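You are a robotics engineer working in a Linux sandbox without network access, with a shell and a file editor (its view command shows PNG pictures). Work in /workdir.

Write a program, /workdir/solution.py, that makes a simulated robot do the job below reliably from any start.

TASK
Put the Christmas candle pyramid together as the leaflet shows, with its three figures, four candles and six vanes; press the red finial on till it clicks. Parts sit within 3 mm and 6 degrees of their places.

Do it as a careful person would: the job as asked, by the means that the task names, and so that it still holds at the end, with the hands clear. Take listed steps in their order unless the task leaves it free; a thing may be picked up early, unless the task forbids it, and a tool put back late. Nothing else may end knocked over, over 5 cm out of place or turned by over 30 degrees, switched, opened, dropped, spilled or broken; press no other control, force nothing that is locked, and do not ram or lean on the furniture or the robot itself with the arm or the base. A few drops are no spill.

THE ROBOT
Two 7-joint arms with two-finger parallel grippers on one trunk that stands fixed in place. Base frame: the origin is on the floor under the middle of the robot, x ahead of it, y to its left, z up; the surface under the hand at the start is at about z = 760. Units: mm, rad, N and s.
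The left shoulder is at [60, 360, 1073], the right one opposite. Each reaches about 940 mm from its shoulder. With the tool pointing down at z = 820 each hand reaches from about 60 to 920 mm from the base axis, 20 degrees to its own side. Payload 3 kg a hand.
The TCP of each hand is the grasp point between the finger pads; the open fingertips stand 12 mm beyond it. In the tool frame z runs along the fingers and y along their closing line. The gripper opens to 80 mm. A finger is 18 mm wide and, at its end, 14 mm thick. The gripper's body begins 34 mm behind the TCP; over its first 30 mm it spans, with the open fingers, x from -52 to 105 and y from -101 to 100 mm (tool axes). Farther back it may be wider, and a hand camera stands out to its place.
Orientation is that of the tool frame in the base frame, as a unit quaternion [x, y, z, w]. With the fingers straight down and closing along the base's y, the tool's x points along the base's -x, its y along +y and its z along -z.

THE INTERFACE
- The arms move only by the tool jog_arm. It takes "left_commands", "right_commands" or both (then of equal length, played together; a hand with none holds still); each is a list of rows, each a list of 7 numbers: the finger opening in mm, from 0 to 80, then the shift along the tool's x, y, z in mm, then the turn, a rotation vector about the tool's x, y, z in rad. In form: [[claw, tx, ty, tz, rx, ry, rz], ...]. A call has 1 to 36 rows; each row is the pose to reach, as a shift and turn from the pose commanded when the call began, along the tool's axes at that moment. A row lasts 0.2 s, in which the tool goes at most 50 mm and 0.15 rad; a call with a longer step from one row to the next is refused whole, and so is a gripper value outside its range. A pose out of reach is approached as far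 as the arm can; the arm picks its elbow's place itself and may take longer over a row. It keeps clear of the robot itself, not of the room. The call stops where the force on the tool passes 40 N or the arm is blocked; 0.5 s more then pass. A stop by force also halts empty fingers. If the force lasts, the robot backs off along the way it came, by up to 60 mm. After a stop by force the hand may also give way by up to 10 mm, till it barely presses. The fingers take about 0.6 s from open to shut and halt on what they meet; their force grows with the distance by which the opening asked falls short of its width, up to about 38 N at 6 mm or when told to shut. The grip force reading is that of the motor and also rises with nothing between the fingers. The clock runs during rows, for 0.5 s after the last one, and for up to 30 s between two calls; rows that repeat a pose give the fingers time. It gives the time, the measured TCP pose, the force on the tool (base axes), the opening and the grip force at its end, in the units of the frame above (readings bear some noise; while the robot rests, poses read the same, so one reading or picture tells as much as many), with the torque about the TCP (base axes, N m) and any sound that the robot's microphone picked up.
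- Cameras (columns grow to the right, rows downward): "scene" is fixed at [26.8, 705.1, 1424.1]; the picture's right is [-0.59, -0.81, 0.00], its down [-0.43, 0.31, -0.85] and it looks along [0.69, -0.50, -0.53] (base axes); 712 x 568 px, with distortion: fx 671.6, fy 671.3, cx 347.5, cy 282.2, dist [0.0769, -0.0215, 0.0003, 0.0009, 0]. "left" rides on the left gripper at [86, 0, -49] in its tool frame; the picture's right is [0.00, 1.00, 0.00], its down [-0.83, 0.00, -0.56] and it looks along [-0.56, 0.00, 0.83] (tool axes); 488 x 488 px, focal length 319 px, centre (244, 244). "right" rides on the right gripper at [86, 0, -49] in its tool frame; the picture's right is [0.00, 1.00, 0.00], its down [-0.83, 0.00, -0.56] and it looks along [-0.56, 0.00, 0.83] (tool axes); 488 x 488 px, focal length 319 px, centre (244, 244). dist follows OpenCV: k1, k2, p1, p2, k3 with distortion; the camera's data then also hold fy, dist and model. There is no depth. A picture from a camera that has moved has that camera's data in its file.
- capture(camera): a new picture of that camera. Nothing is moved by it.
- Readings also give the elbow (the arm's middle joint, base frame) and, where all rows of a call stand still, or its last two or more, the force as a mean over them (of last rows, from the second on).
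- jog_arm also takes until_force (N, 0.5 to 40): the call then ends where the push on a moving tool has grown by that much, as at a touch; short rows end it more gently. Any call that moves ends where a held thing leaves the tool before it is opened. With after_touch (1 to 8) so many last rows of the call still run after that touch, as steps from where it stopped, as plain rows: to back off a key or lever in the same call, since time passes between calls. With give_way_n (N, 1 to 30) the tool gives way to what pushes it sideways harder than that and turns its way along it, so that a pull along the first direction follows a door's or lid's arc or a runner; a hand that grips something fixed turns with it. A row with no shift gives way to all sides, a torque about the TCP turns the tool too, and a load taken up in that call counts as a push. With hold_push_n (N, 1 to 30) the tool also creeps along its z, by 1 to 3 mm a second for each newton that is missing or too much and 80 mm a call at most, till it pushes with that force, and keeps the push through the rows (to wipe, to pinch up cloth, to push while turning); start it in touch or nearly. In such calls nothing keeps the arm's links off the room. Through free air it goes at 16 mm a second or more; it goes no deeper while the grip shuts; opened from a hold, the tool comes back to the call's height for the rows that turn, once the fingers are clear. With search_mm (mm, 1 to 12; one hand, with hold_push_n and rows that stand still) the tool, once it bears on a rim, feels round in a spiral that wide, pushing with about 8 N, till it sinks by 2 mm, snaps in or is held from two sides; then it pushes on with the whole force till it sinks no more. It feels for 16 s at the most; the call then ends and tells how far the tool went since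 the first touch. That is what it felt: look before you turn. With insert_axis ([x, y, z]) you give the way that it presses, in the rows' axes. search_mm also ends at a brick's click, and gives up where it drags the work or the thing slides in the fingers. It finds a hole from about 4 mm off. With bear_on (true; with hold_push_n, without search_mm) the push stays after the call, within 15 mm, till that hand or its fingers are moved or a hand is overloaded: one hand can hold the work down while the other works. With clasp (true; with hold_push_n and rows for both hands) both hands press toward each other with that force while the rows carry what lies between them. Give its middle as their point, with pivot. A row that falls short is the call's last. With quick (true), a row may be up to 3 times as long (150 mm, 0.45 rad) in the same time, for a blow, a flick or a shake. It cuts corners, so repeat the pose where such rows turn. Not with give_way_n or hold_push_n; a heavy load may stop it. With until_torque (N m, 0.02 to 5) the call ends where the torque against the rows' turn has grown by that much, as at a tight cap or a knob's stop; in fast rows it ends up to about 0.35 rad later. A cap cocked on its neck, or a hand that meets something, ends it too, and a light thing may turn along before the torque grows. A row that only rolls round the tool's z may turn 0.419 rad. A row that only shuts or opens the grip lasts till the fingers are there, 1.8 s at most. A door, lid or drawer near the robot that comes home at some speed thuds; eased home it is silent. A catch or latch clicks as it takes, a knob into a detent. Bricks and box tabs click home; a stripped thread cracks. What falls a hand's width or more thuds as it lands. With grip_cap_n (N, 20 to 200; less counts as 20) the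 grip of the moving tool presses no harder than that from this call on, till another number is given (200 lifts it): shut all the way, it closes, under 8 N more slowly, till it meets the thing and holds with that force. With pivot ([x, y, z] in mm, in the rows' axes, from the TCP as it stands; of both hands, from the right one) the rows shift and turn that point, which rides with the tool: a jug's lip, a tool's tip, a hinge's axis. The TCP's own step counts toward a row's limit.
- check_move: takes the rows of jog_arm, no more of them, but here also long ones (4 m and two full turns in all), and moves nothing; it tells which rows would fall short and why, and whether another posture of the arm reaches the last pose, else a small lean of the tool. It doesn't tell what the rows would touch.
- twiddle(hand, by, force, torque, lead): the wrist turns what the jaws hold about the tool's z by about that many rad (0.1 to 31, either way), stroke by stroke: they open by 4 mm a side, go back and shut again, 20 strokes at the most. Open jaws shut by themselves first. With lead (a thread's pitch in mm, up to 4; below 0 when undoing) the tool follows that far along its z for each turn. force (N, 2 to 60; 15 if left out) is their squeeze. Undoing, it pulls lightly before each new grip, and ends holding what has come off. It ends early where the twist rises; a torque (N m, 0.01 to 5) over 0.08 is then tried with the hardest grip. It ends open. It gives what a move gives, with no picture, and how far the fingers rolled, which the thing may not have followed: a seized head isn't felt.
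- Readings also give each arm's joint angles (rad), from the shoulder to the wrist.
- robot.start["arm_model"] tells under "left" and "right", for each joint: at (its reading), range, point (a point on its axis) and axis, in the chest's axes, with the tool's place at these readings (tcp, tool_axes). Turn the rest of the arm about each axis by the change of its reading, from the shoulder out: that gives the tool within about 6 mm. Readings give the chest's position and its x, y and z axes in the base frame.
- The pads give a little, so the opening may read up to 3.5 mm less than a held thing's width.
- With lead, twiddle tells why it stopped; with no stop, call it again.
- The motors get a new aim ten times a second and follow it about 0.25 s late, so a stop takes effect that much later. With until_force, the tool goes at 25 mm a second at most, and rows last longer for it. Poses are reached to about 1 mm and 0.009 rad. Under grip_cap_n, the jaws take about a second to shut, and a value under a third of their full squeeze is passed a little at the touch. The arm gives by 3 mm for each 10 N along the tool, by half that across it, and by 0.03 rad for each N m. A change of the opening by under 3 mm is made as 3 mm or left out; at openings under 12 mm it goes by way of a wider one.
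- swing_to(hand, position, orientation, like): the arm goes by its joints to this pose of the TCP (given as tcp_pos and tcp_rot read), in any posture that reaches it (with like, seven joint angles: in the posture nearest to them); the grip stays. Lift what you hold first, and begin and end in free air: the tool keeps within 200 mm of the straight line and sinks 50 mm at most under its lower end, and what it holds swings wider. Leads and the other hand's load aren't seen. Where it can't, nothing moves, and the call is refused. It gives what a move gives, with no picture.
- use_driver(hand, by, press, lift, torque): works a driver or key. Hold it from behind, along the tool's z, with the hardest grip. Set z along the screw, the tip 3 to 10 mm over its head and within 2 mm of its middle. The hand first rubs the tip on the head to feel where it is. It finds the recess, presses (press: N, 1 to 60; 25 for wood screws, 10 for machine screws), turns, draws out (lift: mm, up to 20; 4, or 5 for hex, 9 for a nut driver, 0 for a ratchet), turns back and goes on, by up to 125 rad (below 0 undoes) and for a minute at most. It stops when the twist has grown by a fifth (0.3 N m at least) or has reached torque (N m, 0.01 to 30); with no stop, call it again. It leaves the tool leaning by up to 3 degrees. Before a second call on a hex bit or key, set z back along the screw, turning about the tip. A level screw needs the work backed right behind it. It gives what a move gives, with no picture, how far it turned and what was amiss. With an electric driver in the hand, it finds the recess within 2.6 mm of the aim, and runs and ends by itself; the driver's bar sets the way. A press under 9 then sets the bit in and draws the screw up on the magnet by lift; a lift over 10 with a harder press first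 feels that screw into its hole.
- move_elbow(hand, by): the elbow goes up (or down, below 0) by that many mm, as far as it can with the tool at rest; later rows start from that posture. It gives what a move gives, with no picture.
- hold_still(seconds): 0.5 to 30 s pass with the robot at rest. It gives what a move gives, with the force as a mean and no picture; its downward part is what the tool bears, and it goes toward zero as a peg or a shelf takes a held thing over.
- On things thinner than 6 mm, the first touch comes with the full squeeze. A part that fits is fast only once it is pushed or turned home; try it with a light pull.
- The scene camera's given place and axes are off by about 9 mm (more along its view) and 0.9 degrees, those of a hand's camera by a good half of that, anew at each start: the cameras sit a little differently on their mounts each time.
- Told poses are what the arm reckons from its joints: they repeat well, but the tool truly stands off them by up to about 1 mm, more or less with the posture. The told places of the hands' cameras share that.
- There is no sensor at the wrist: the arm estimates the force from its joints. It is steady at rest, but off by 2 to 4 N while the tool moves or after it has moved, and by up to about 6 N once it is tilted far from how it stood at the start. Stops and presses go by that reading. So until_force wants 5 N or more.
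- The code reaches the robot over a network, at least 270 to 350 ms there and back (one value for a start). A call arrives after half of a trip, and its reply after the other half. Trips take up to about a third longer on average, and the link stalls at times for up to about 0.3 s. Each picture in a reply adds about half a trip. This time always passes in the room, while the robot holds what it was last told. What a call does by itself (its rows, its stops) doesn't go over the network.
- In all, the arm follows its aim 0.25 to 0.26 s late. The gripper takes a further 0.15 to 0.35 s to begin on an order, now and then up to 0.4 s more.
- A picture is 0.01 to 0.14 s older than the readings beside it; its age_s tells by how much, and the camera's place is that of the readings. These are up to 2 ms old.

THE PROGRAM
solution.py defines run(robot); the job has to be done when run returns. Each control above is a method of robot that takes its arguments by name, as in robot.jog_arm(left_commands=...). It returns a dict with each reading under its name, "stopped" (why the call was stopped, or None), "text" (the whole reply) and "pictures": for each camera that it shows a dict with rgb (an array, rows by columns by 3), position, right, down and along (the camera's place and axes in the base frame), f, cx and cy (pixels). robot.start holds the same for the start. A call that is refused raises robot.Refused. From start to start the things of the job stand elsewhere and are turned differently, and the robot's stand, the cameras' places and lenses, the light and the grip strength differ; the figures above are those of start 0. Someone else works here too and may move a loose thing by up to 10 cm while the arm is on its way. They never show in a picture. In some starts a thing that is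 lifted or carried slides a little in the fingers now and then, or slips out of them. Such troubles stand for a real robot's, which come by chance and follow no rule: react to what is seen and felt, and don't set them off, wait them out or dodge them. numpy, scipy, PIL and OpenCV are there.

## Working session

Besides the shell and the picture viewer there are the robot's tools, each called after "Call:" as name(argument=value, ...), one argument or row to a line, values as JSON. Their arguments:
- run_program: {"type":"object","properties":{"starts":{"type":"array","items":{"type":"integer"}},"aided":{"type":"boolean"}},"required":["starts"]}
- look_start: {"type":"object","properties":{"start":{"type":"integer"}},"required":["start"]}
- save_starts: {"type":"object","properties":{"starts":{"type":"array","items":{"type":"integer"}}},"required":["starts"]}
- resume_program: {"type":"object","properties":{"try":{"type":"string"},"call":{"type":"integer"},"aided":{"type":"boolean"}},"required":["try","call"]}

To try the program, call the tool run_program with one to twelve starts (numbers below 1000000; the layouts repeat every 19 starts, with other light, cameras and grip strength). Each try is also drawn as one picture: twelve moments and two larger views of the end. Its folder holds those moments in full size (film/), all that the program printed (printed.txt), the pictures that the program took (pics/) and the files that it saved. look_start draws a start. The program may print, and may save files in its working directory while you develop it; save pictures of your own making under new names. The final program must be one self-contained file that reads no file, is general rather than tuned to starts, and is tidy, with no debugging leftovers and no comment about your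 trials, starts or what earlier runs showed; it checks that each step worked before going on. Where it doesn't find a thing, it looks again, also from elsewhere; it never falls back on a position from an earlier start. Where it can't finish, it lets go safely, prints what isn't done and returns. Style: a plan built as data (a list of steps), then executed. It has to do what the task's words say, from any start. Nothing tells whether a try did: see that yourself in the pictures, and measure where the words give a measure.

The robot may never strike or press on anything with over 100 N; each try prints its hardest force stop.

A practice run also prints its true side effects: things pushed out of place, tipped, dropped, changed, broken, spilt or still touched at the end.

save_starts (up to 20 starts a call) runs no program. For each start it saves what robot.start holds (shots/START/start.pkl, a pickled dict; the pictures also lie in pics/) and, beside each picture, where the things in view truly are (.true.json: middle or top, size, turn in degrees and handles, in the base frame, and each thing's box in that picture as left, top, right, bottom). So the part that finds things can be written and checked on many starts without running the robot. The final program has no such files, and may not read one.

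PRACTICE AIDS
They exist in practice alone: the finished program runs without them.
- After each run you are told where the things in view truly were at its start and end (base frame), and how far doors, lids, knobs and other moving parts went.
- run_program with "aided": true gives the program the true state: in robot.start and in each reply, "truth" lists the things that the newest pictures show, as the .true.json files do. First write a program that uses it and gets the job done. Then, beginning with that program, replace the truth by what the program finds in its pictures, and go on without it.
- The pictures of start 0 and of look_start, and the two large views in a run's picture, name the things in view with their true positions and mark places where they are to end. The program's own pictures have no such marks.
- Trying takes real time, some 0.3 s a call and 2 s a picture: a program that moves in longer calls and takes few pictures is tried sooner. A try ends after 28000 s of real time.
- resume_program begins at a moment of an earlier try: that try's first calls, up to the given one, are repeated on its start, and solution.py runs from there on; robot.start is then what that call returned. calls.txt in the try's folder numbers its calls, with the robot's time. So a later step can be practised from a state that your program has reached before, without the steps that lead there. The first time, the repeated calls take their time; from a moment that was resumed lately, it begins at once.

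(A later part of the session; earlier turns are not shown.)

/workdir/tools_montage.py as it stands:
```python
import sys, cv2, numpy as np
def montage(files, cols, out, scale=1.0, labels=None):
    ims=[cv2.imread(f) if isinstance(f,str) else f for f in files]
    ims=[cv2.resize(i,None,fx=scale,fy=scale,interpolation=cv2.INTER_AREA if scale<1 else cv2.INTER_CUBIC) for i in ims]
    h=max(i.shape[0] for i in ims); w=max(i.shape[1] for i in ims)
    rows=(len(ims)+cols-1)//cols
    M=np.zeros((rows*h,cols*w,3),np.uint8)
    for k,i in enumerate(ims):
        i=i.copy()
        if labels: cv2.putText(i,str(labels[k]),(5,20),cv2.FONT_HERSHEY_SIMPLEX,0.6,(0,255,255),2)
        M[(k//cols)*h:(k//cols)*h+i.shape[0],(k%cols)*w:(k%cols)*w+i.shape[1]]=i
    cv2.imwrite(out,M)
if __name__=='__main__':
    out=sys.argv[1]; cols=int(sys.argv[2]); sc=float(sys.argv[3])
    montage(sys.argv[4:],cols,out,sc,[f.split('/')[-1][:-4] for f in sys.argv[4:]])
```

View /workdir/tmp/sc0.png

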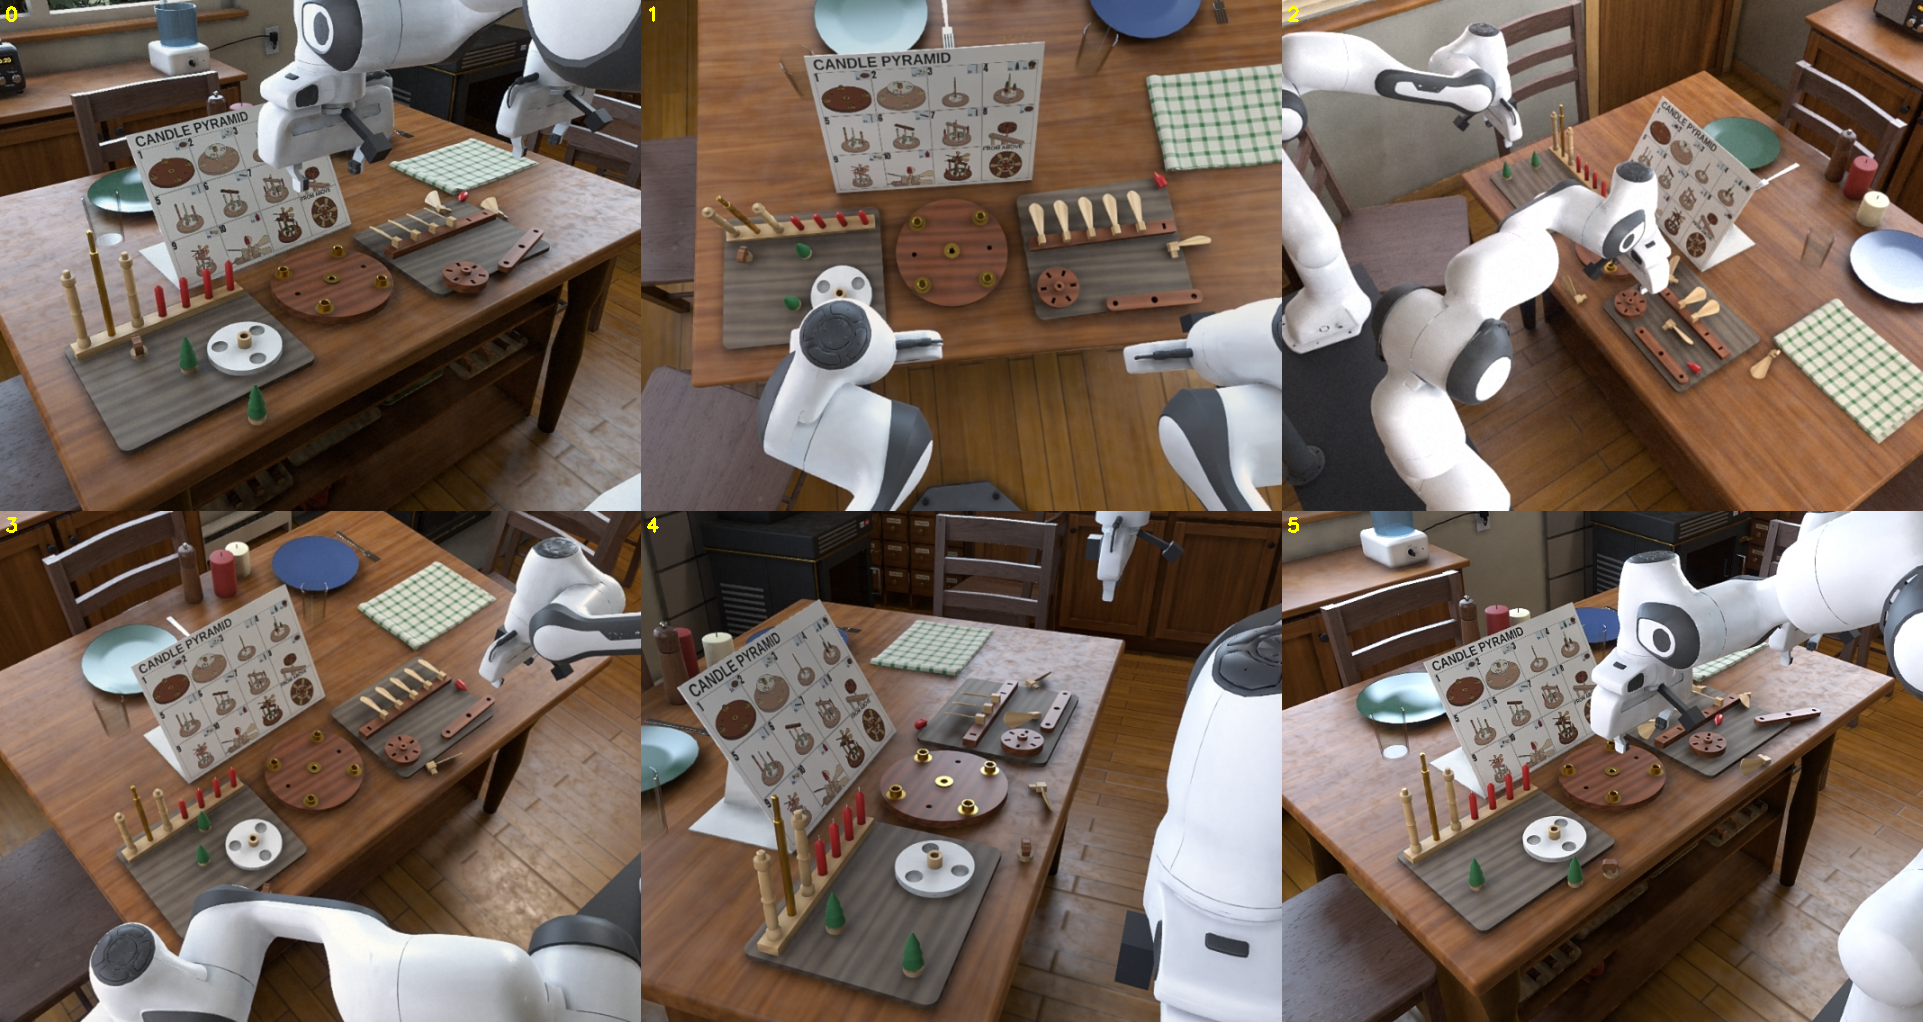

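View /workdir/tmp/sc1.png

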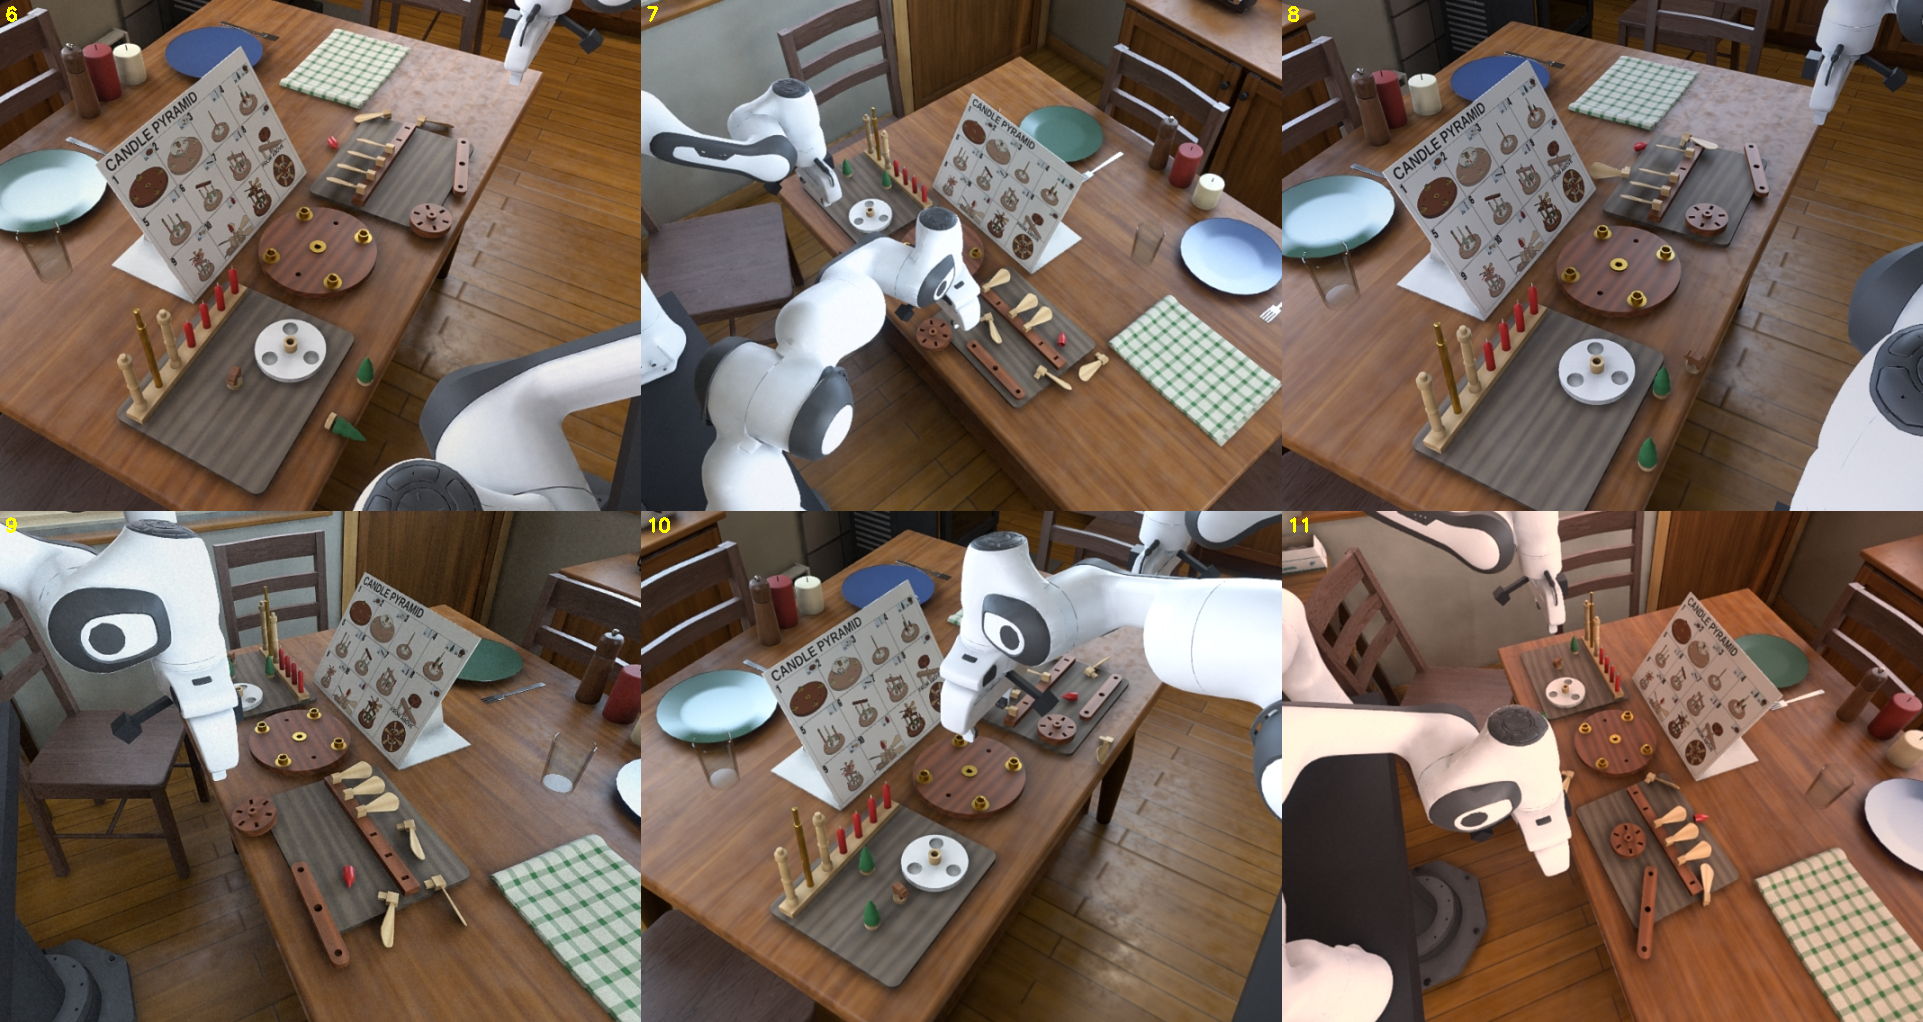

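View /workdir/tmp/sc2.png

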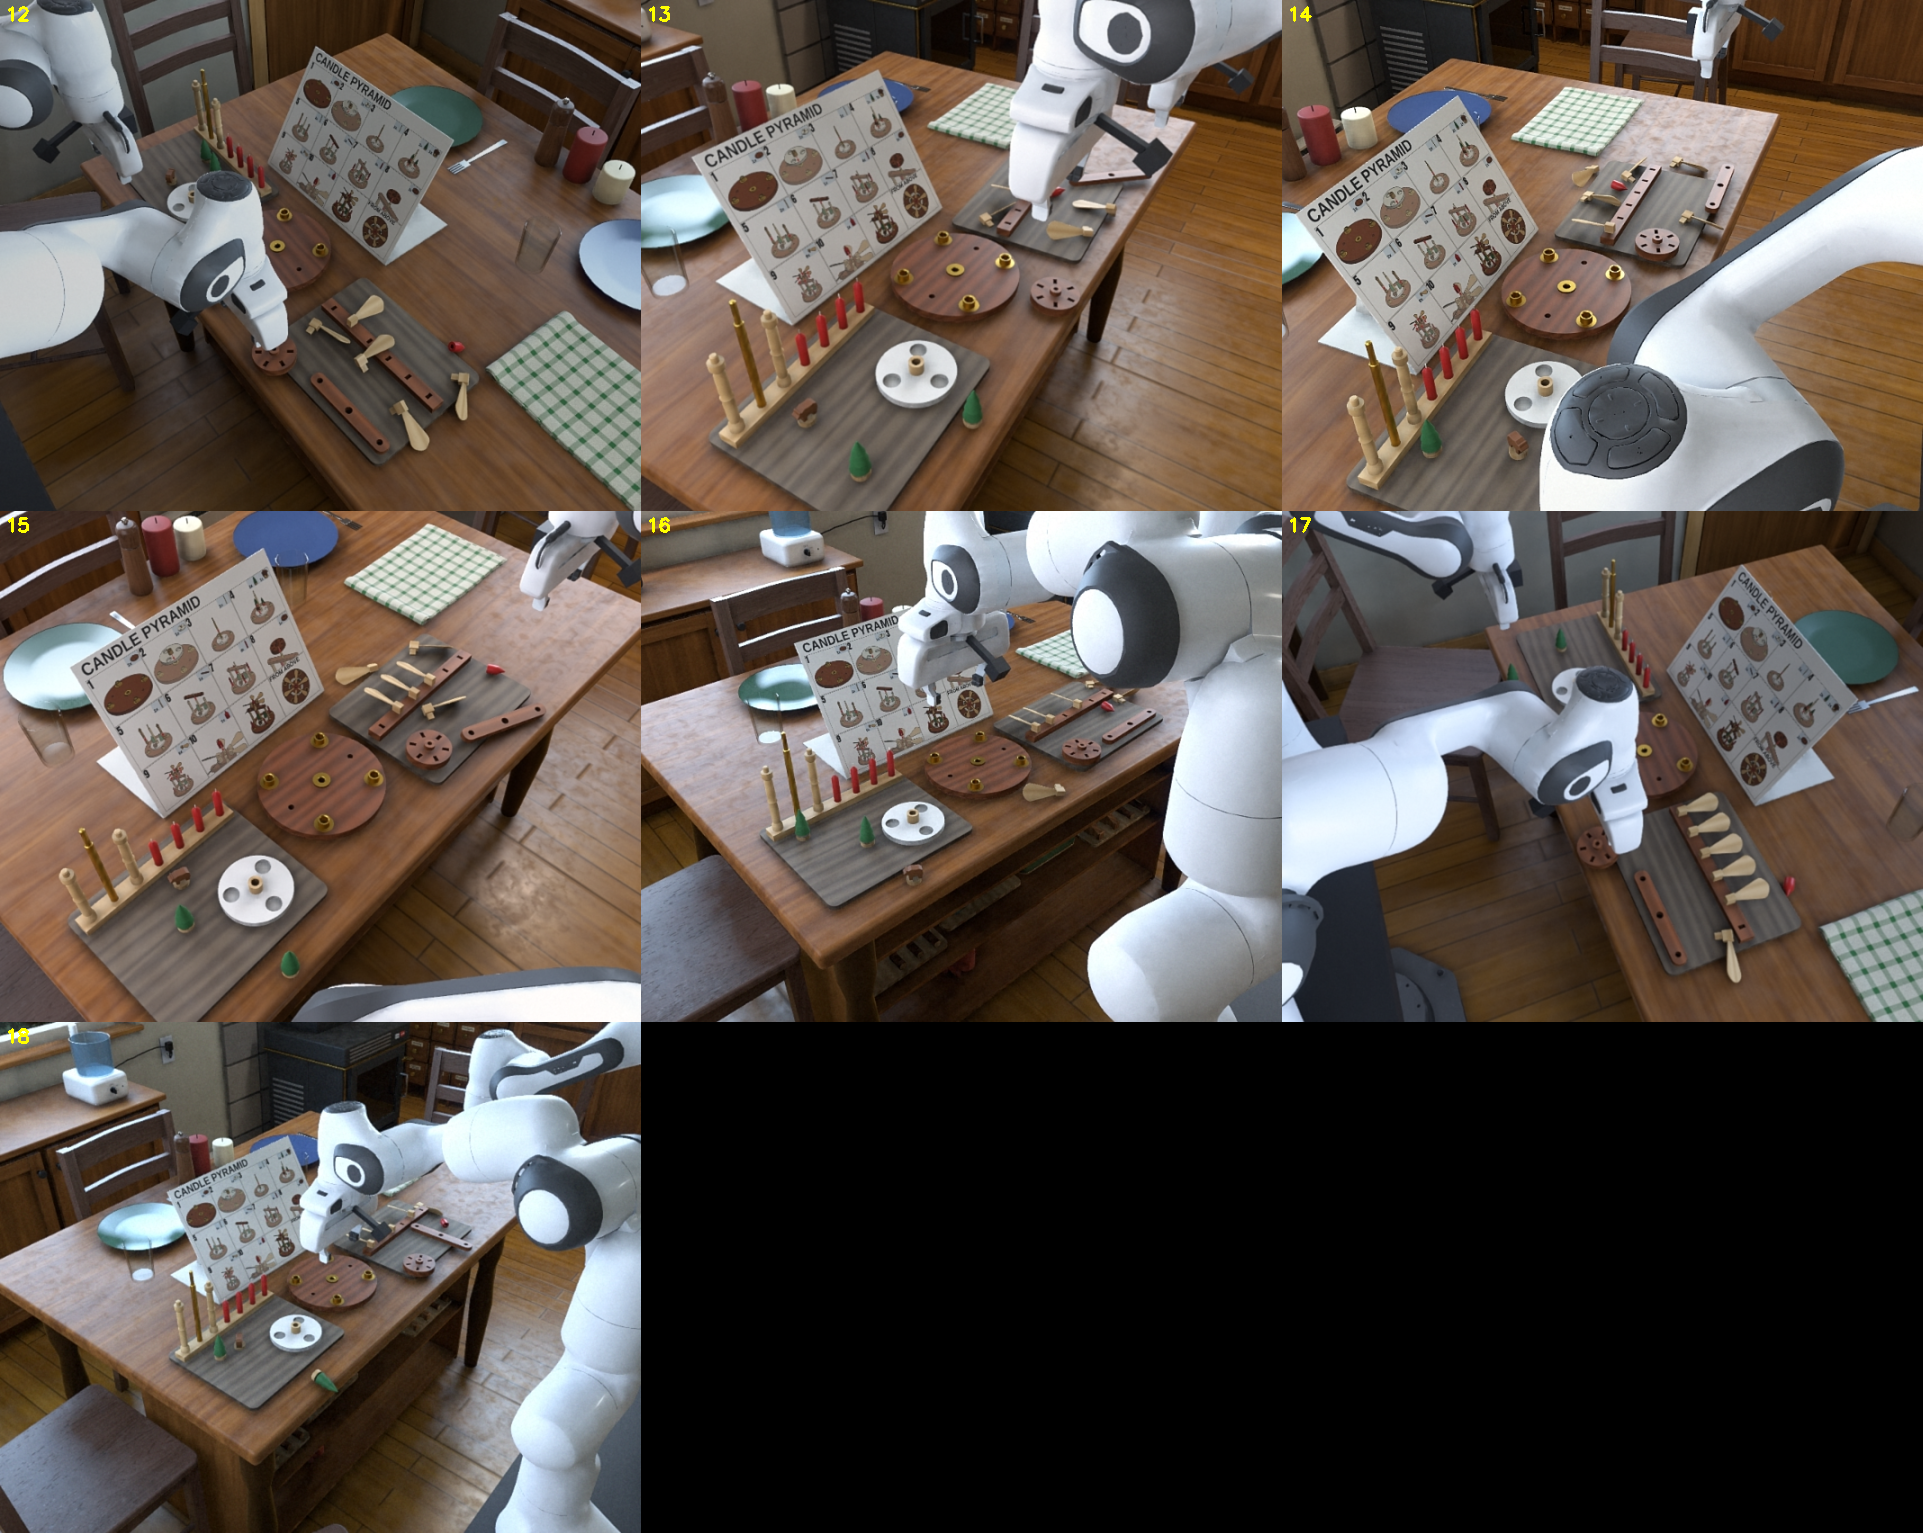

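```bash
cd /workdir; mkdir -p src; cat > src/base0.py <<'E'
import time, pickle
import numpy as np, cv2
from scipy.spatial.transform import Rotation as Rot
np.set_printoptions(precision=1, suppress=True, linewidth=160)
DOWN = np.diag([-1.0, 1.0, -1.0])
CAM_AT = np.array([86.0, 0, -49.0])
CAM_ALONG = np.array([-0.5617, 0, 0.8274])
def Rz(a): return Rot.from_euler('z', a, degrees=True).as_matrix()
def Ry(a): return Rot.from_euler('y', a, degrees=True).as_matrix()
def Rx(a): return Rot.from_euler('x', a, degrees=True).as_matrix()
class Arm:
    def __init__(s, robot, side):
        s.r, s.side = robot, side
        s.note(robot.start); s.grip = 80.0
    def note(s, rep):
        s.rep = rep
        s.p = np.array(rep[s.side + '_tcp_pos'], float)
        s.R = Rot.from_quat(rep[s.side + '_tcp_rot']).as_matrix()
    def rows(s, p, R, grip, step=45, ang=0.14):
        d = s.R.T @ (np.asarray(p, float) - s.p)
        w = Rot.from_matrix(s.R.T @ R).as_rotvec()
        n = int(max(1, np.ceil(np.linalg.norm(d) / step), np.ceil(np.linalg.norm(w) / ang)))
        return [[grip, *(d * k / n), *(w * k / n)] for k in range(1, n + 1)]
    def go(s, p, R=None, grip=None, step=45, **kw):
        R = s.R if R is None else R
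        if grip is not None: s.grip = grip
        while True:
            rows = s.rows(p, R, s.grip, step)
            t = time.time()
            rep = s.r.jog_arm(**{s.side + '_commands': [[float(v) for v in r] for r in rows[:36]]}, **kw)
            s.note(rep)
            print(s.side, 'go', np.array(p), '->', s.p, 'rot err %.1f' % np.degrees(Rot.from_matrix(s.R.T @ R).magnitude()), rep['stopped'], 'F', rep[s.side + '_force'], list(rep.get('pictures', {})), 'dt %.1f' % (time.time() - t))
            if len(rows) <= 36 or rep['stopped']: return rep
    def look(s, target, dist, pitch=0, yaw=0):
        R = Rz(yaw) @ Ry(-pitch) @ DOWN
        cam = np.asarray(target, float) - dist * (R @ CAM_ALONG)
        return s.go(cam - R @ CAM_AT, R)
E
cat > src/e1.py <<'E'
def run(robot):
    L, Rr = Arm(robot, 'left'), Arm(robot, 'right')
    rep = Rr.go([520, -400, 1100], DOWN)
    print(rep['text']); print({k: type(v) for k, v in rep.items()})
    L.look([990, 120, 900], 400, 30)
    t = time.time(); c = robot.capture(camera='left'); print(time.time() - t, c['text'], list(c))
    c = robot.capture(camera='scene')
    print(robot.check_move(left_commands=[[80, 0, 0, 100, 0, 0, 0], [80, -500, 0, 100, 0, 0, 0]]))
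E
cat src/base0.py src/e1.py > solution.py
```

```text
(no output)
```

Call:
run_program(
  starts=[0],
)

```text
start 0: the program ran to its end; ended at 6 s after 5 calls; force stops 0; side effects: none; picture: runs/003_start0/film.png
truly, at the start (base frame, mm): pyramid base middle [770.0, 120.0, 776.0], turned -90.0 degrees; pyramid turntable middle [700.0, 350.0, 785.0], turned -90.0 degrees; pyramid spindle middle [848.0, 513.0, 874.0], turned -90.0 degrees; little bear middle [791.0, 492.0, 786.0], turned -11.0 degrees; little spruce middle [571.0, 406.0, 793.0], turned -41.0 degrees; little spruce middle [711.0, 443.0, 803.0], turned -23.0 degrees; turned pillar middle [848.0, 557.0, 849.0], turned -90.0 degrees; turned pillar middle [848.0, 469.0, 849.0], turned -90.0 degrees; cross beam middle [636.0, -262.0, 776.0], turned 107.0 degrees; pyramid candle middle [848.0, 425.0, 807.0], turned -90.0 degrees; pyramid candle middle [848.0, 381.0, 807.0], turned -90.0 degrees; pyramid candle middle [848.0, 337.0, 807.0], turned -90.0 degrees; pyramid candle middle [848.0, 293.0, 807.0], turned -90.0 degrees; rotor hub middle [630.0, -90.0, 783.0], turned -82.0 degrees; rotor vane middle [814.0, -53.0, 789.0], turned -2.0 degrees; rotor vane middle [813.0, -104.0, 789.0], turned -2.0 degrees
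truly, at the end (base frame, mm): pyramid base middle [770.0, 120.0, 776.0], turned -90.0 degrees; pyramid turntable middle [700.0, 350.0, 785.0], turned -90.0 degrees; pyramid spindle middle [848.0, 513.0, 874.0], turned -90.0 degrees; little bear middle [791.0, 492.0, 786.0], turned -11.0 degrees; little spruce middle [571.0, 406.0, 793.0], turned -41.0 degrees; little spruce middle [711.0, 443.0, 803.0], turned -23.0 degrees; turned pillar middle [848.0, 557.0, 849.0], turned -90.0 degrees; turned pillar middle [848.0, 469.0, 849.0], turned -90.0 degrees; cross beam middle [636.0, -262.0, 776.0], turned 107.0 degrees; pyramid candle middle [848.0, 425.0, 807.0], turned -90.0 degrees; pyramid candle middle [848.0, 381.0, 807.0], turned -90.0 degrees; pyramid candle middle [848.0, 337.0, 807.0], turned -90.0 degrees; pyramid candle middle [848.0, 293.0, 807.0], turned -90.0 degrees; rotor hub middle [630.0, -90.0, 783.0], turned -82.0 degrees; rotor vane middle [814.0, -53.0, 789.0], turned -2.0 degrees; rotor vane middle [813.0, -104.0, 789.0], turned -2.0 degrees
right go [ 520 -400 1100] -> [ 520.5 -399.4 1100. ] rot err 0.0 None F [3.3, 0.7, -0.1] [] dt 1.3
time: 2.7
left_tcp_pos: [629.6, 238.1, 1078.7]
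left_tcp_rot: [0.0, 1.0, 0.0, 0.001]
left_force: [-0.3, -0.2, -0.4]
left_moment: [-0.05, 0.02, -0.11]
left_grip_width: 79.9
left_grasp_force: 0.1
left_joint angles: [0.141, 0.098, 0.072, 1.927, -0.007, 1.117, 0.216]
left_elbow: [171.2, 337.8, 1378.9]
right_tcp_pos: [520.5, -399.4, 1100.0]
right_tcp_rot: [0.0, 1.0, 0.0, 0.0]
right_force: [3.3, 0.7, -0.1]
right_moment: [-0.18, 0.36, -0.08]
right_grip_width: 79.9
right_grasp_force: 0.0
right_joint angles: [0.042, -0.281, -0.119, 2.299, -0.037, 1.122, -0.056]
right_elbow: [51.9, -370.0, 1399.2]
right joints allow a turn about the tool's z of: [2.269, -4.363]
chest position: [-0.1, -0.0, 1072.9]
chest axes: [[1.0, 0.0, 0.0], [0.0, 1.0, 0.0], [0.0, 0.0, 1.0]]
{'stopped': <class 'NoneType'>, 'text': <class 'str'>, 'time': <class 'float'>, 'left_tcp_pos': <class 'list'>, 'left_tcp_rot': <class 'list'>, 'left_force': <class 'list'>, 'left_moment': <class 'list'>, 'left_grip_width': <class 'float'>, 'left_grasp_force': <class 'float'>, 'left_joint angles': <class 'list'>, 'left_elbow': <class 'list'>, 'right_tcp_pos': <class 'list'>, 'right_tcp_rot': <class 'list'>, 'right_force': <class 'list'>, 'right_moment': <class 'list'>, 'right_grip_width': <class 'float'>, 'right_grasp_force': <class 'float'>, 'right_joint angles': <class 'list'>, 'right_elbow': <class 'list'>, "right joints allow a turn about the tool's z of": <class 'list'>, 'chest position': <class 'list'>, 'chest axes': <class 'list'>, 'pictures': <class 'dict'>}
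left go [ 728.9  120.  1074.8] -> [ 728.1  119.6 1074.9] rot err 0.4 None F [-1.8, 1.0, -0.2] [] dt 0.8
0.9237561225891113 taken ['stopped', 'text', 'taken', 'pictures']
{'stopped': None, 'text': 'left hand would fall short: row 2 (row 2: the arm is stretched; short by 347.0 mm and 0.0 rad; no clear posture reaches the last pose from here)', 'left hand would fall short': 'row 2 (row 2: the arm is stretched; short by 347.0 mm and 0.0 rad; no clear posture reaches the last pose from here)', 'pictures': {}}
```

```bash
cd /workdir; ls -R runs/003_start0; cat runs/003_start0/calls.txt
```

```text
runs/003_start0:
calls.txt
film
film.png
pics
printed.txt
solution.py

runs/003_start0/film:
00_0s.png
01_0s.png
02_0s.png
03_5s.png
04_5s.png
05_5s.png
06_5s.png
07_5s.png
08_5s.png
09_6s.png
10_6s.png
11_6s.png

runs/003_start0/pics:
000_left.json
000_left.png
000_right.json
000_right.png
000_scene.json
000_scene.png
003_left.json
003_left.png
004_scene.json
004_scene.png
1 2.7 s jog_arm
2 4.3 s jog_arm
3 4.6 s capture
4 5.1 s capture
5 5.7 s check_move
```

View /workdir/runs/003_start0/film.png

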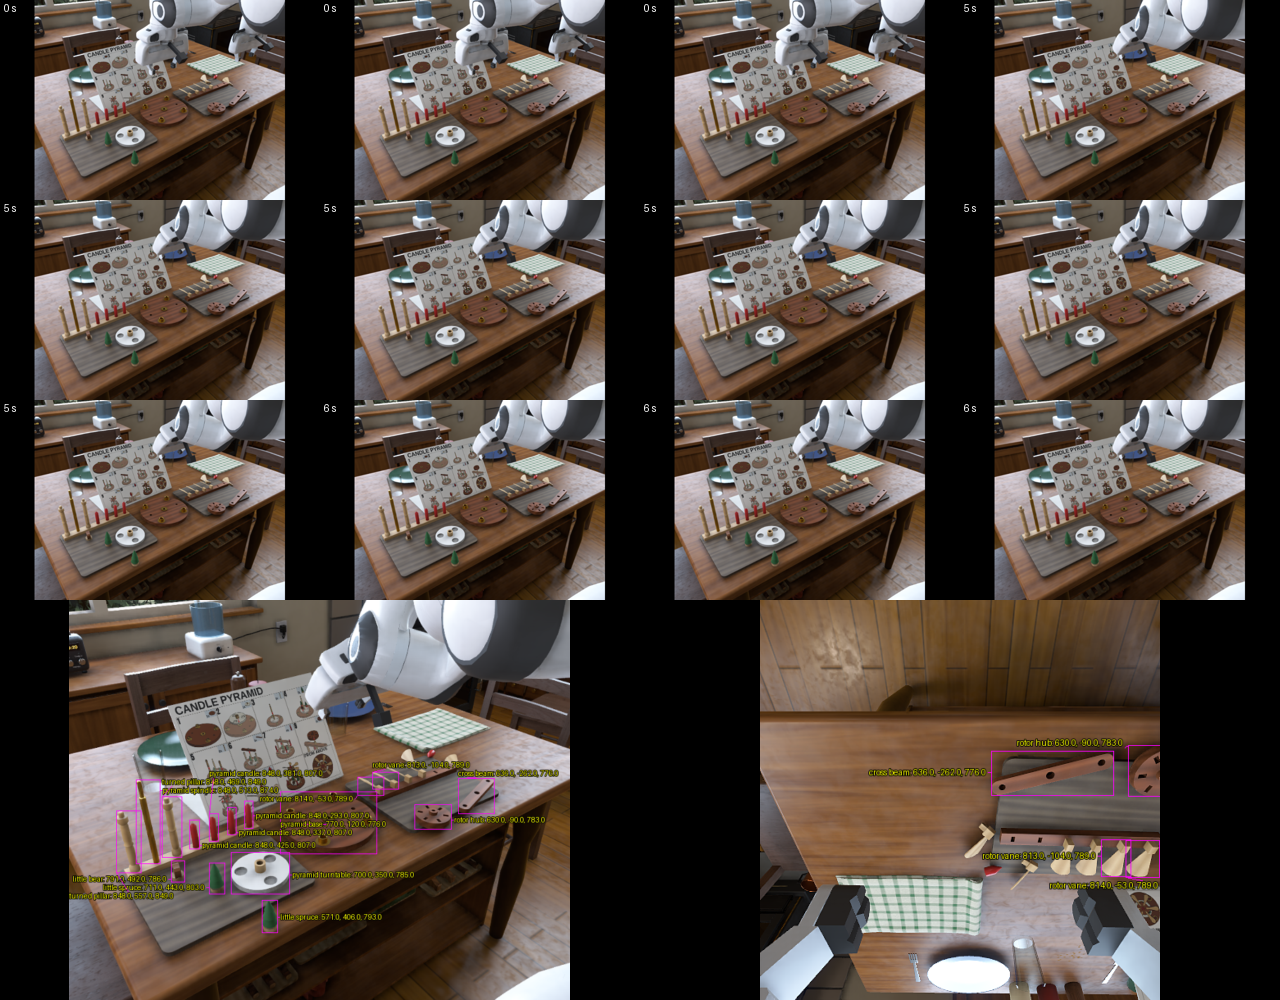

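```bash
cd /workdir; python3 -c "
import cv2
a=cv2.imread('runs/003_start0/pics/003_left.png'); b=cv2.imread('runs/003_start0/pics/004_scene.png')
from tools_montage import *
montage([a,b],2,'tmp/a.png')
"; cat runs/003_start0/pics/003_left.json
```

```text
{"position": [629.2, 119.8, 1074.6], "right": [0.0031, 1.0, -0.0001], "down": [0.4387, -0.0012, 0.8987], "along": [0.8987, -0.0029, -0.4387], "f": 318.8, "cx": 244.0, "cy": 244.0, "age_s": 0.02}
```

View /workdir/tmp/a.png

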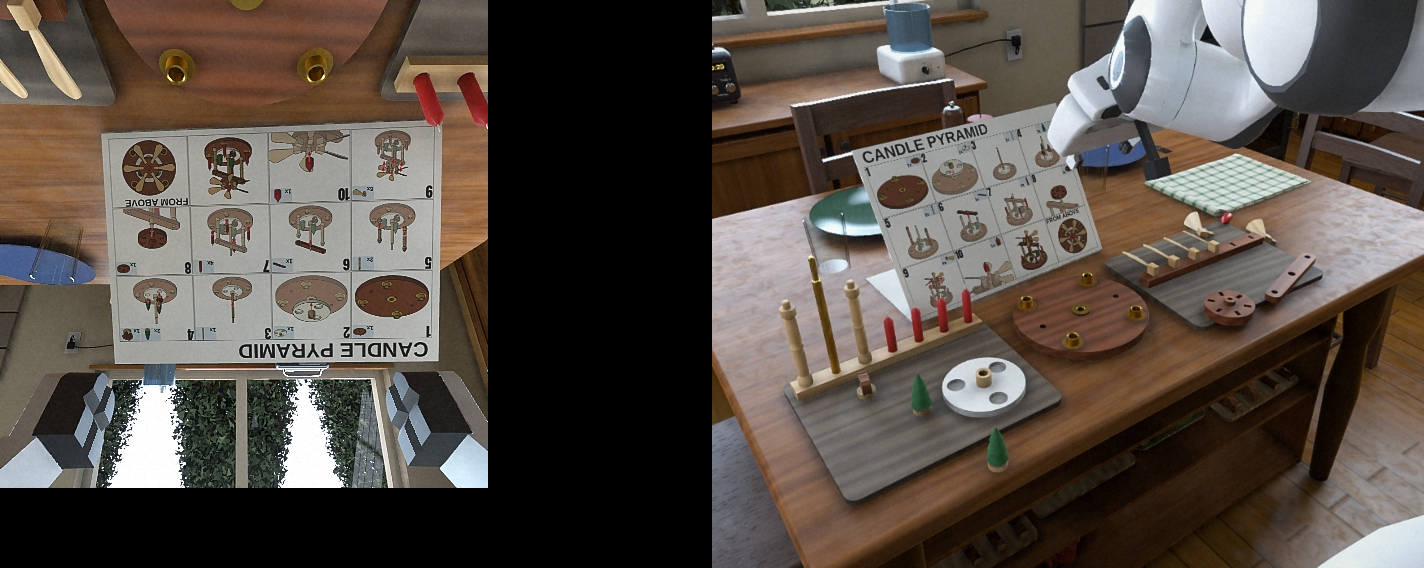

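```bash
cd /workdir; cat > dv.py <<'E'
import json, cv2, numpy as np
np.set_printoptions(precision=1, suppress=True, linewidth=160)
def load(f):
    c=json.load(open(f[:-4]+'.json'))
    for k in ('position','right','down','along'): c[k]=np.array(c[k])
    c['bgr']=cv2.imread(f); c['rgb']=c['bgr'][...,::-1].copy(); return c
def ray(c,u,v):
    if 'dist' in c:
        K=np.array([[c['f'],0,c['cx']],[0,c['fy'],c['cy']],[0,0,1]])
        x,y=cv2.undistortPoints(np.array([[[u,v]]],float),K,np.array(c['dist']))[0,0]
    else: x,y=(u-c['cx'])/c['f'],(v-c['cy'])/c['f']
    d=c['along']+x*c['right']+y*c['down']; return d/np.linalg.norm(d)
def onz(c,u,v,z):
    d=ray(c,u,v); return c['position']+d*(z-c['position'][2])/d[2]
def tri(obs):
    A=np.zeros((3,3));b=np.zeros(3)
    for c,u,v in obs:
        d=ray(c,u,v);M=np.eye(3)-np.outer(d,d);A+=M;b+=M@c['position']
    return np.linalg.solve(A,b)
E
python3 -c "
from dv import *
a=load('runs/003_start0/pics/003_left.png'); b=load('runs/003_start0/pics/004_scene.png')
print(tri([(a,439,361),(b,850-712,151)]), tri([(a,114,363),(b,1055-712,105)]), tri([(a,102,133),(b,1107-712,255)]), onz(a,102,133,762), onz(a,442,120,762))
"
```

```text
[1063.   368.8 1029.1] [1078.9  -51.2 1027.6] [949.3 -78.8 743.6] [938.9 -66.5 762. ] [918.7 365.1 762. ]
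```

```bash
cd /workdir; cat > src/e1.py <<'E'
def run(robot):
    L, Rr = Arm(robot, 'left'), Arm(robot, 'right')
    rep = Rr.go([520, -450, 1100], DOWN)
    bl, br, tl = np.array([925, 362, 762.]), np.array([940, -62, 762.]), np.array([1063, 366, 1029.])
    for fv in (0.76, 0.46, 0.17):
        for fu in ((0.13, 0.38, 0.62, 0.87) if fv != 0.46 else (0.87, 0.62, 0.38, 0.13)):
            c = bl + (br - bl) * fu + (tl - bl) * fv
            L.look(c, 150, 25 if fv > 0.2 else 12)
            robot.capture(camera='left')
E
cat src/base0.py src/e1.py > solution.py
```

```text
(no output)
```

Call:
run_program(
  starts=[0],
)

```text
start 0: the program ran to its end; ended at 24 s after 25 calls; force stops 0; side effects: none; picture: runs/004_start0/film.png
truly, at the start (base frame, mm): pyramid base middle [770.0, 120.0, 776.0], turned -90.0 degrees; pyramid turntable middle [700.0, 350.0, 785.0], turned -90.0 degrees; pyramid spindle middle [848.0, 513.0, 874.0], turned -90.0 degrees; little bear middle [791.0, 492.0, 786.0], turned -11.0 degrees; little spruce middle [571.0, 406.0, 793.0], turned -41.0 degrees; little spruce middle [711.0, 443.0, 803.0], turned -23.0 degrees; turned pillar middle [848.0, 557.0, 849.0], turned -90.0 degrees; turned pillar middle [848.0, 469.0, 849.0], turned -90.0 degrees; cross beam middle [636.0, -262.0, 776.0], turned 107.0 degrees; pyramid candle middle [848.0, 425.0, 807.0], turned -90.0 degrees; pyramid candle middle [848.0, 381.0, 807.0], turned -90.0 degrees; pyramid candle middle [848.0, 337.0, 807.0], turned -90.0 degrees; pyramid candle middle [848.0, 293.0, 807.0], turned -90.0 degrees; rotor hub middle [630.0, -90.0, 783.0], turned -82.0 degrees; rotor vane middle [814.0, -53.0, 789.0], turned -2.0 degrees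; rotor vane middle [813.0, -104.0, 789.0], turned -2.0 degrees
truly, at the end (base frame, mm): pyramid base middle [770.0, 120.0, 776.0], turned -90.0 degrees; pyramid turntable middle [700.0, 350.0, 785.0], turned -90.0 degrees; pyramid spindle middle [848.0, 513.0, 874.0], turned -90.0 degrees; little bear middle [791.0, 492.0, 786.0], turned -11.0 degrees; little spruce middle [571.0, 406.0, 793.0], turned -41.0 degrees; little spruce middle [711.0, 443.0, 803.0], turned -23.0 degrees; turned pillar middle [848.0, 557.0, 849.0], turned -90.0 degrees; turned pillar middle [848.0, 469.0, 849.0], turned -90.0 degrees; cross beam middle [636.0, -262.0, 776.0], turned 107.0 degrees; pyramid candle middle [848.0, 425.0, 807.0], turned -90.0 degrees; pyramid candle middle [848.0, 381.0, 807.0], turned -90.0 degrees; pyramid candle middle [848.0, 337.0, 807.0], turned -90.0 degrees; pyramid candle middle [848.0, 293.0, 807.0], turned -90.0 degrees; rotor vane middle [814.0, -53.0, 789.0], turned -2.0 degrees; rotor vane middle [813.0, -104.0, 789.0], turned -2.0 degrees; rotor vane middle [811.0, -155.0, 789.0], turned -2.0 degrees
right go [ 520 -450 1100] -> [ 520.7 -449.1 1100. ] rot err 0.0 None F [2.3, 1.1, -0.4] [] dt 1.4
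left go [1001.7  309.9 1033.7] -> [ 913.9  294.2 1043.8] rot err 5.9 None F [-1.4, 1.6, 0.2] [] dt 1.6
left go [1005.4  203.9 1033.7] -> [ 914.7  291.5 1043.7] rot err 5.7 None F [-0.9, 1.8, -0.8] [] dt 0.6
left go [1009.   102.2 1033.7] -> [ 914.9  290.8 1043.2] rot err 5.7 None F [-2.1, 1.4, 0.9] [] dt 0.7
left go [1012.8   -3.8 1033.7] -> [ 914.2  288.  1043.2] rot err 5.7 None F [-1.3, 2.0, 0.3] [] dt 0.7
left go [971.4  -5.  953.6] -> [ 916.7  267.6 1036.6] rot err 4.9 None F [-0.3, 1.4, 1.0] [] dt 0.7
left go [967.6 101.  953.6] -> [ 917.1  258.8 1031.6] rot err 4.6 None F [0.0, 1.8, 1.0] [] dt 0.7
left go [964.  202.7 953.6] -> [ 917.7  256.6 1028.4] rot err 4.5 None F [-0.8, 0.9, 0.6] [] dt 0.7
left go [960.3 308.7 953.6] -> [ 925.4  268.6 1010.6] rot err 3.4 None F [-0.9, 2.3, -0.2] [] dt 0.9
left go [936.5 307.6 881.2] -> [ 925.2  272.4 1000.1] rot err 8.9 None F [-1.3, 1.6, 1.9] [] dt 1.1
left go [940.3 201.6 881.2] -> [924.9 269.8 996.5] rot err 8.8 None F [-1.5, 0.8, 0.8] [] dt 0.7
left go [943.9  99.8 881.2] -> [922.9 261.3 990.8] rot err 8.4 None F [-0.2, 1.3, 0.5] [] dt 0.7
left go [947.6  -6.2 881.2] -> [921.7 252.6 986.9] rot err 8.0 None F [-0.9, 0.2, -0.2] [] dt 1.0
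```

```bash
cd /workdir; cat > src/e1.py <<'E'
def run(robot):
    L, Rr = Arm(robot, 'left'), Arm(robot, 'right')
    rep = Rr.go([520, -450, 1100], DOWN)
    L.go([600, 200, 1100], DOWN)
    print(L.rep['text'])
    L.go([600, 200, 1100], Rz(90) @ DOWN)
    print(L.rep['left_joint angles'], L.rep["left joints allow a turn about the tool's z of"])
    L.go([600, 200, 1100], Rz(179) @ DOWN)
    print(L.rep['left_joint angles'], L.rep["left joints allow a turn about the tool's z of"])
    bl, br, tl = np.array([925, 362, 762.]), np.array([940, -62, 762.]), np.array([1063, 366, 1029.])
    for fv in (0.76, 0.46, 0.17):
        for fu in ((0.13, 0.38, 0.62, 0.87) if fv != 0.46 else (0.87, 0.62, 0.38, 0.13)):
            c = bl + (br - bl) * fu + (tl - bl) * fv
            R = Rz(-10 - 10 * fu) @ Ry(-(80 if fv > 0.2 else 65)) @ Rz(180) @ DOWN
            cam = c - 160 * (R @ CAM_ALONG)
            L.go(cam - R @ CAM_AT, R, grip=80)
            print(L.rep['left_joint angles'])
            robot.capture(camera='left')
E
cat src/base0.py src/e1.py > solution.py
```

```text
(no output)
```

Call:
run_program(
  starts=[0],
)

```text
start 0: the program ran to its end; ended at 32 s after 28 calls; force stops 0; side effects: none; picture: runs/005_start0/film.png
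truly, at the start (base frame, mm): pyramid base middle [770.0, 120.0, 776.0], turned -90.0 degrees; pyramid turntable middle [700.0, 350.0, 785.0], turned -90.0 degrees; pyramid spindle middle [848.0, 513.0, 874.0], turned -90.0 degrees; little bear middle [791.0, 492.0, 786.0], turned -11.0 degrees; little spruce middle [571.0, 406.0, 793.0], turned -41.0 degrees; little spruce middle [711.0, 443.0, 803.0], turned -23.0 degrees; turned pillar middle [848.0, 557.0, 849.0], turned -90.0 degrees; turned pillar middle [848.0, 469.0, 849.0], turned -90.0 degrees; cross beam middle [636.0, -262.0, 776.0], turned 107.0 degrees; pyramid candle middle [848.0, 425.0, 807.0], turned -90.0 degrees; pyramid candle middle [848.0, 381.0, 807.0], turned -90.0 degrees; pyramid candle middle [848.0, 337.0, 807.0], turned -90.0 degrees; pyramid candle middle [848.0, 293.0, 807.0], turned -90.0 degrees; rotor hub middle [630.0, -90.0, 783.0], turned -82.0 degrees; rotor vane middle [814.0, -53.0, 789.0], turned -2.0 degrees; rotor vane middle [813.0, -104.0, 789.0], turned -2.0 degrees
truly, at the end (base frame, mm): pyramid base middle [770.0, 120.0, 776.0], turned -90.0 degrees; pyramid turntable middle [700.0, 350.0, 785.0], turned -90.0 degrees; pyramid spindle middle [848.0, 513.0, 874.0], turned -90.0 degrees; little bear middle [791.0, 492.0, 786.0], turned -11.0 degrees; little spruce middle [571.0, 406.0, 793.0], turned -41.0 degrees; little spruce middle [711.0, 443.0, 803.0], turned -23.0 degrees; turned pillar middle [848.0, 557.0, 849.0], turned -90.0 degrees; turned pillar middle [848.0, 469.0, 849.0], turned -90.0 degrees; cross beam middle [636.0, -262.0, 776.0], turned 107.0 degrees; pyramid candle middle [848.0, 425.0, 807.0], turned -90.0 degrees; pyramid candle middle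 [848.0, 381.0, 807.0], turned -90.0 degrees; pyramid candle middle [848.0, 337.0, 807.0], turned -90.0 degrees; pyramid candle middle [848.0, 293.0, 807.0], turned -90.0 degrees; rotor hub middle [630.0, -90.0, 783.0], turned -82.0 degrees; rotor vane middle [814.0, -53.0, 789.0], turned -2.0 degrees; rotor vane middle [813.0, -104.0, 789.0], turned -2.0 degrees
ent: [-0.07, 0.36, -0.18]
right_grip_width: 79.9
right_grasp_force: 0.0
right_joint angles: [-0.005, -0.262, -0.173, 2.276, -0.049, 1.122, -0.152]
right_elbow: [56.9, -374.0, 1399.2]
left joints allow a turn about the tool's z of: [3.84, -1.745]
chest position: [0.1, 0.1, 1072.9]
chest axes: [[1.0, 0.0, -0.0002], [0.0, 1.0, -0.0001], [0.0002, 0.0001, 1.0]]
left go [ 600  200 1100] -> [ 599.8  199.2 1100.6] rot err 0.2 None F [-1.7, -0.4, 0.9] [] dt 1.5
[0.195, 0.026, 0.094, 1.96, 0.0, 1.155, 1.862] [5.411, -0.175]
left go [ 600  200 1100] -> [ 598.5  199.1 1100.2] rot err 30.0 None F [-0.8, 0.0, 1.3] [] dt 3.2
[1.272, 1.726, -2.21, 1.838, 1.548, 2.218, 2.075] [5.76, 0.0]
left go [952.  325.9 983.2] -> [ 608.2  204.2 1095.9] rot err 80.1 None F [0.1, 1.0, 1.3] [] dt 1.3
[1.314, 1.667, -2.142, 1.859, 1.527, 2.115, 2.072]
left go [956.5 223.3 983.2] -> [ 612.8  204.7 1094.8] rot err 78.7 None F [-0.4, 0.4, 1.1] [] dt 0.6
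[1.279, 1.717, -2.176, 1.862, 1.592, 2.154, 2.075]
left go [961.  124.9 983.2] -> [ 613.7  204.3 1093. ] rot err 78.2 None F [-1.0, 0.5, 1.4] [] dt 0.6
[1.325, 1.662, -2.124, 1.864, 1.534, 2.08, 2.068]
left go [965.8  22.3 983.2] -> [ 614.8  203.3 1091.7] rot err 77.3 None F [-1.0, 0.6, 0.5] [] dt 0.8
[1.328, 1.662, -2.121, 1.869, 1.543, 2.073, 2.072]
left go [924.4  21.1 903.1] -> [ 615.8  202.6 1090.3] rot err 77.4 None F [-1.1, -0.2, 0.1] [] dt 0.6
[1.328, 1.663, -2.119, 1.868, 1.545, 2.072, 2.075]
left go [919.6 123.7 903.1] -> [ 615.9  201.3 1088.5] rot err 77.8 None F [-1.0, 0.1, 1.8] [] dt 0.8
[1.332, 1.665, -2.114, 1.868, 1.548, 2.068, 2.068]
left go [915.1 222.1 903.1] -> [ 620.9  202.7 1085.1] rot err 77.0 None F [-1.2, 1.0, 0.5] [] dt 0.6
[1.344, 1.651, -2.093, 1.88, 1.552, 2.028, 2.07]
left go [910.6 324.7 903.1] -> [ 630.2  207.9 1079. ] rot err 75.1 None F [-1.5, 0.0, -0.3] [] dt 0.9
[1.309, 1.723, -2.119, 1.904, 1.649, 2.047, 2.068]
left go [877.9 322.  846.1] -> [ 636.8  211.  1071.3] rot err 59.0 None F [-1.3, 0.4, 0.7] [] dt 0.7
[1.365, 1.634, -2.032, 1.922, 1.6, 1.922, 2.072]
left go [882.4 219.2 846.1] -> [ 646.   211.6 1062. ] rot err 56.3 None F [-0.4, 1.0, 0.9] [] dt 0.7
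[1.382, 1.607, -1.986, 1.934, 1.613, 1.847, 2.072]
left go [886.8 120.4 846.1] -> [ 653.2  210.2 1055. ] rot err 53.8 None F [-1.6, 0.2, -0.6] [] dt 0.7
[1.433, 1.504, -1.904, 1.948, 1.564, 1.707, 2.072]
left go [891.5  17.5 846.1] -> [ 654.7  208.9 1053.1] rot err 53.2 None F [0.1, 0.3, 1.3] [] dt 0.7
[1.417, 1.545, -1.922, 1.943, 1.597, 1.738, 2.075]
```

```bash
cd /workdir; sed -i 's/Rz(90) @ DOWN/Rz(-90) @ DOWN/; s/Rz(179) @ DOWN/Rz(-179) @ DOWN/; /print(L.rep\[.text.\])/d' src/e1.py; cat src/base0.py src/e1.py > solution.py
```

```text
(no output)
```

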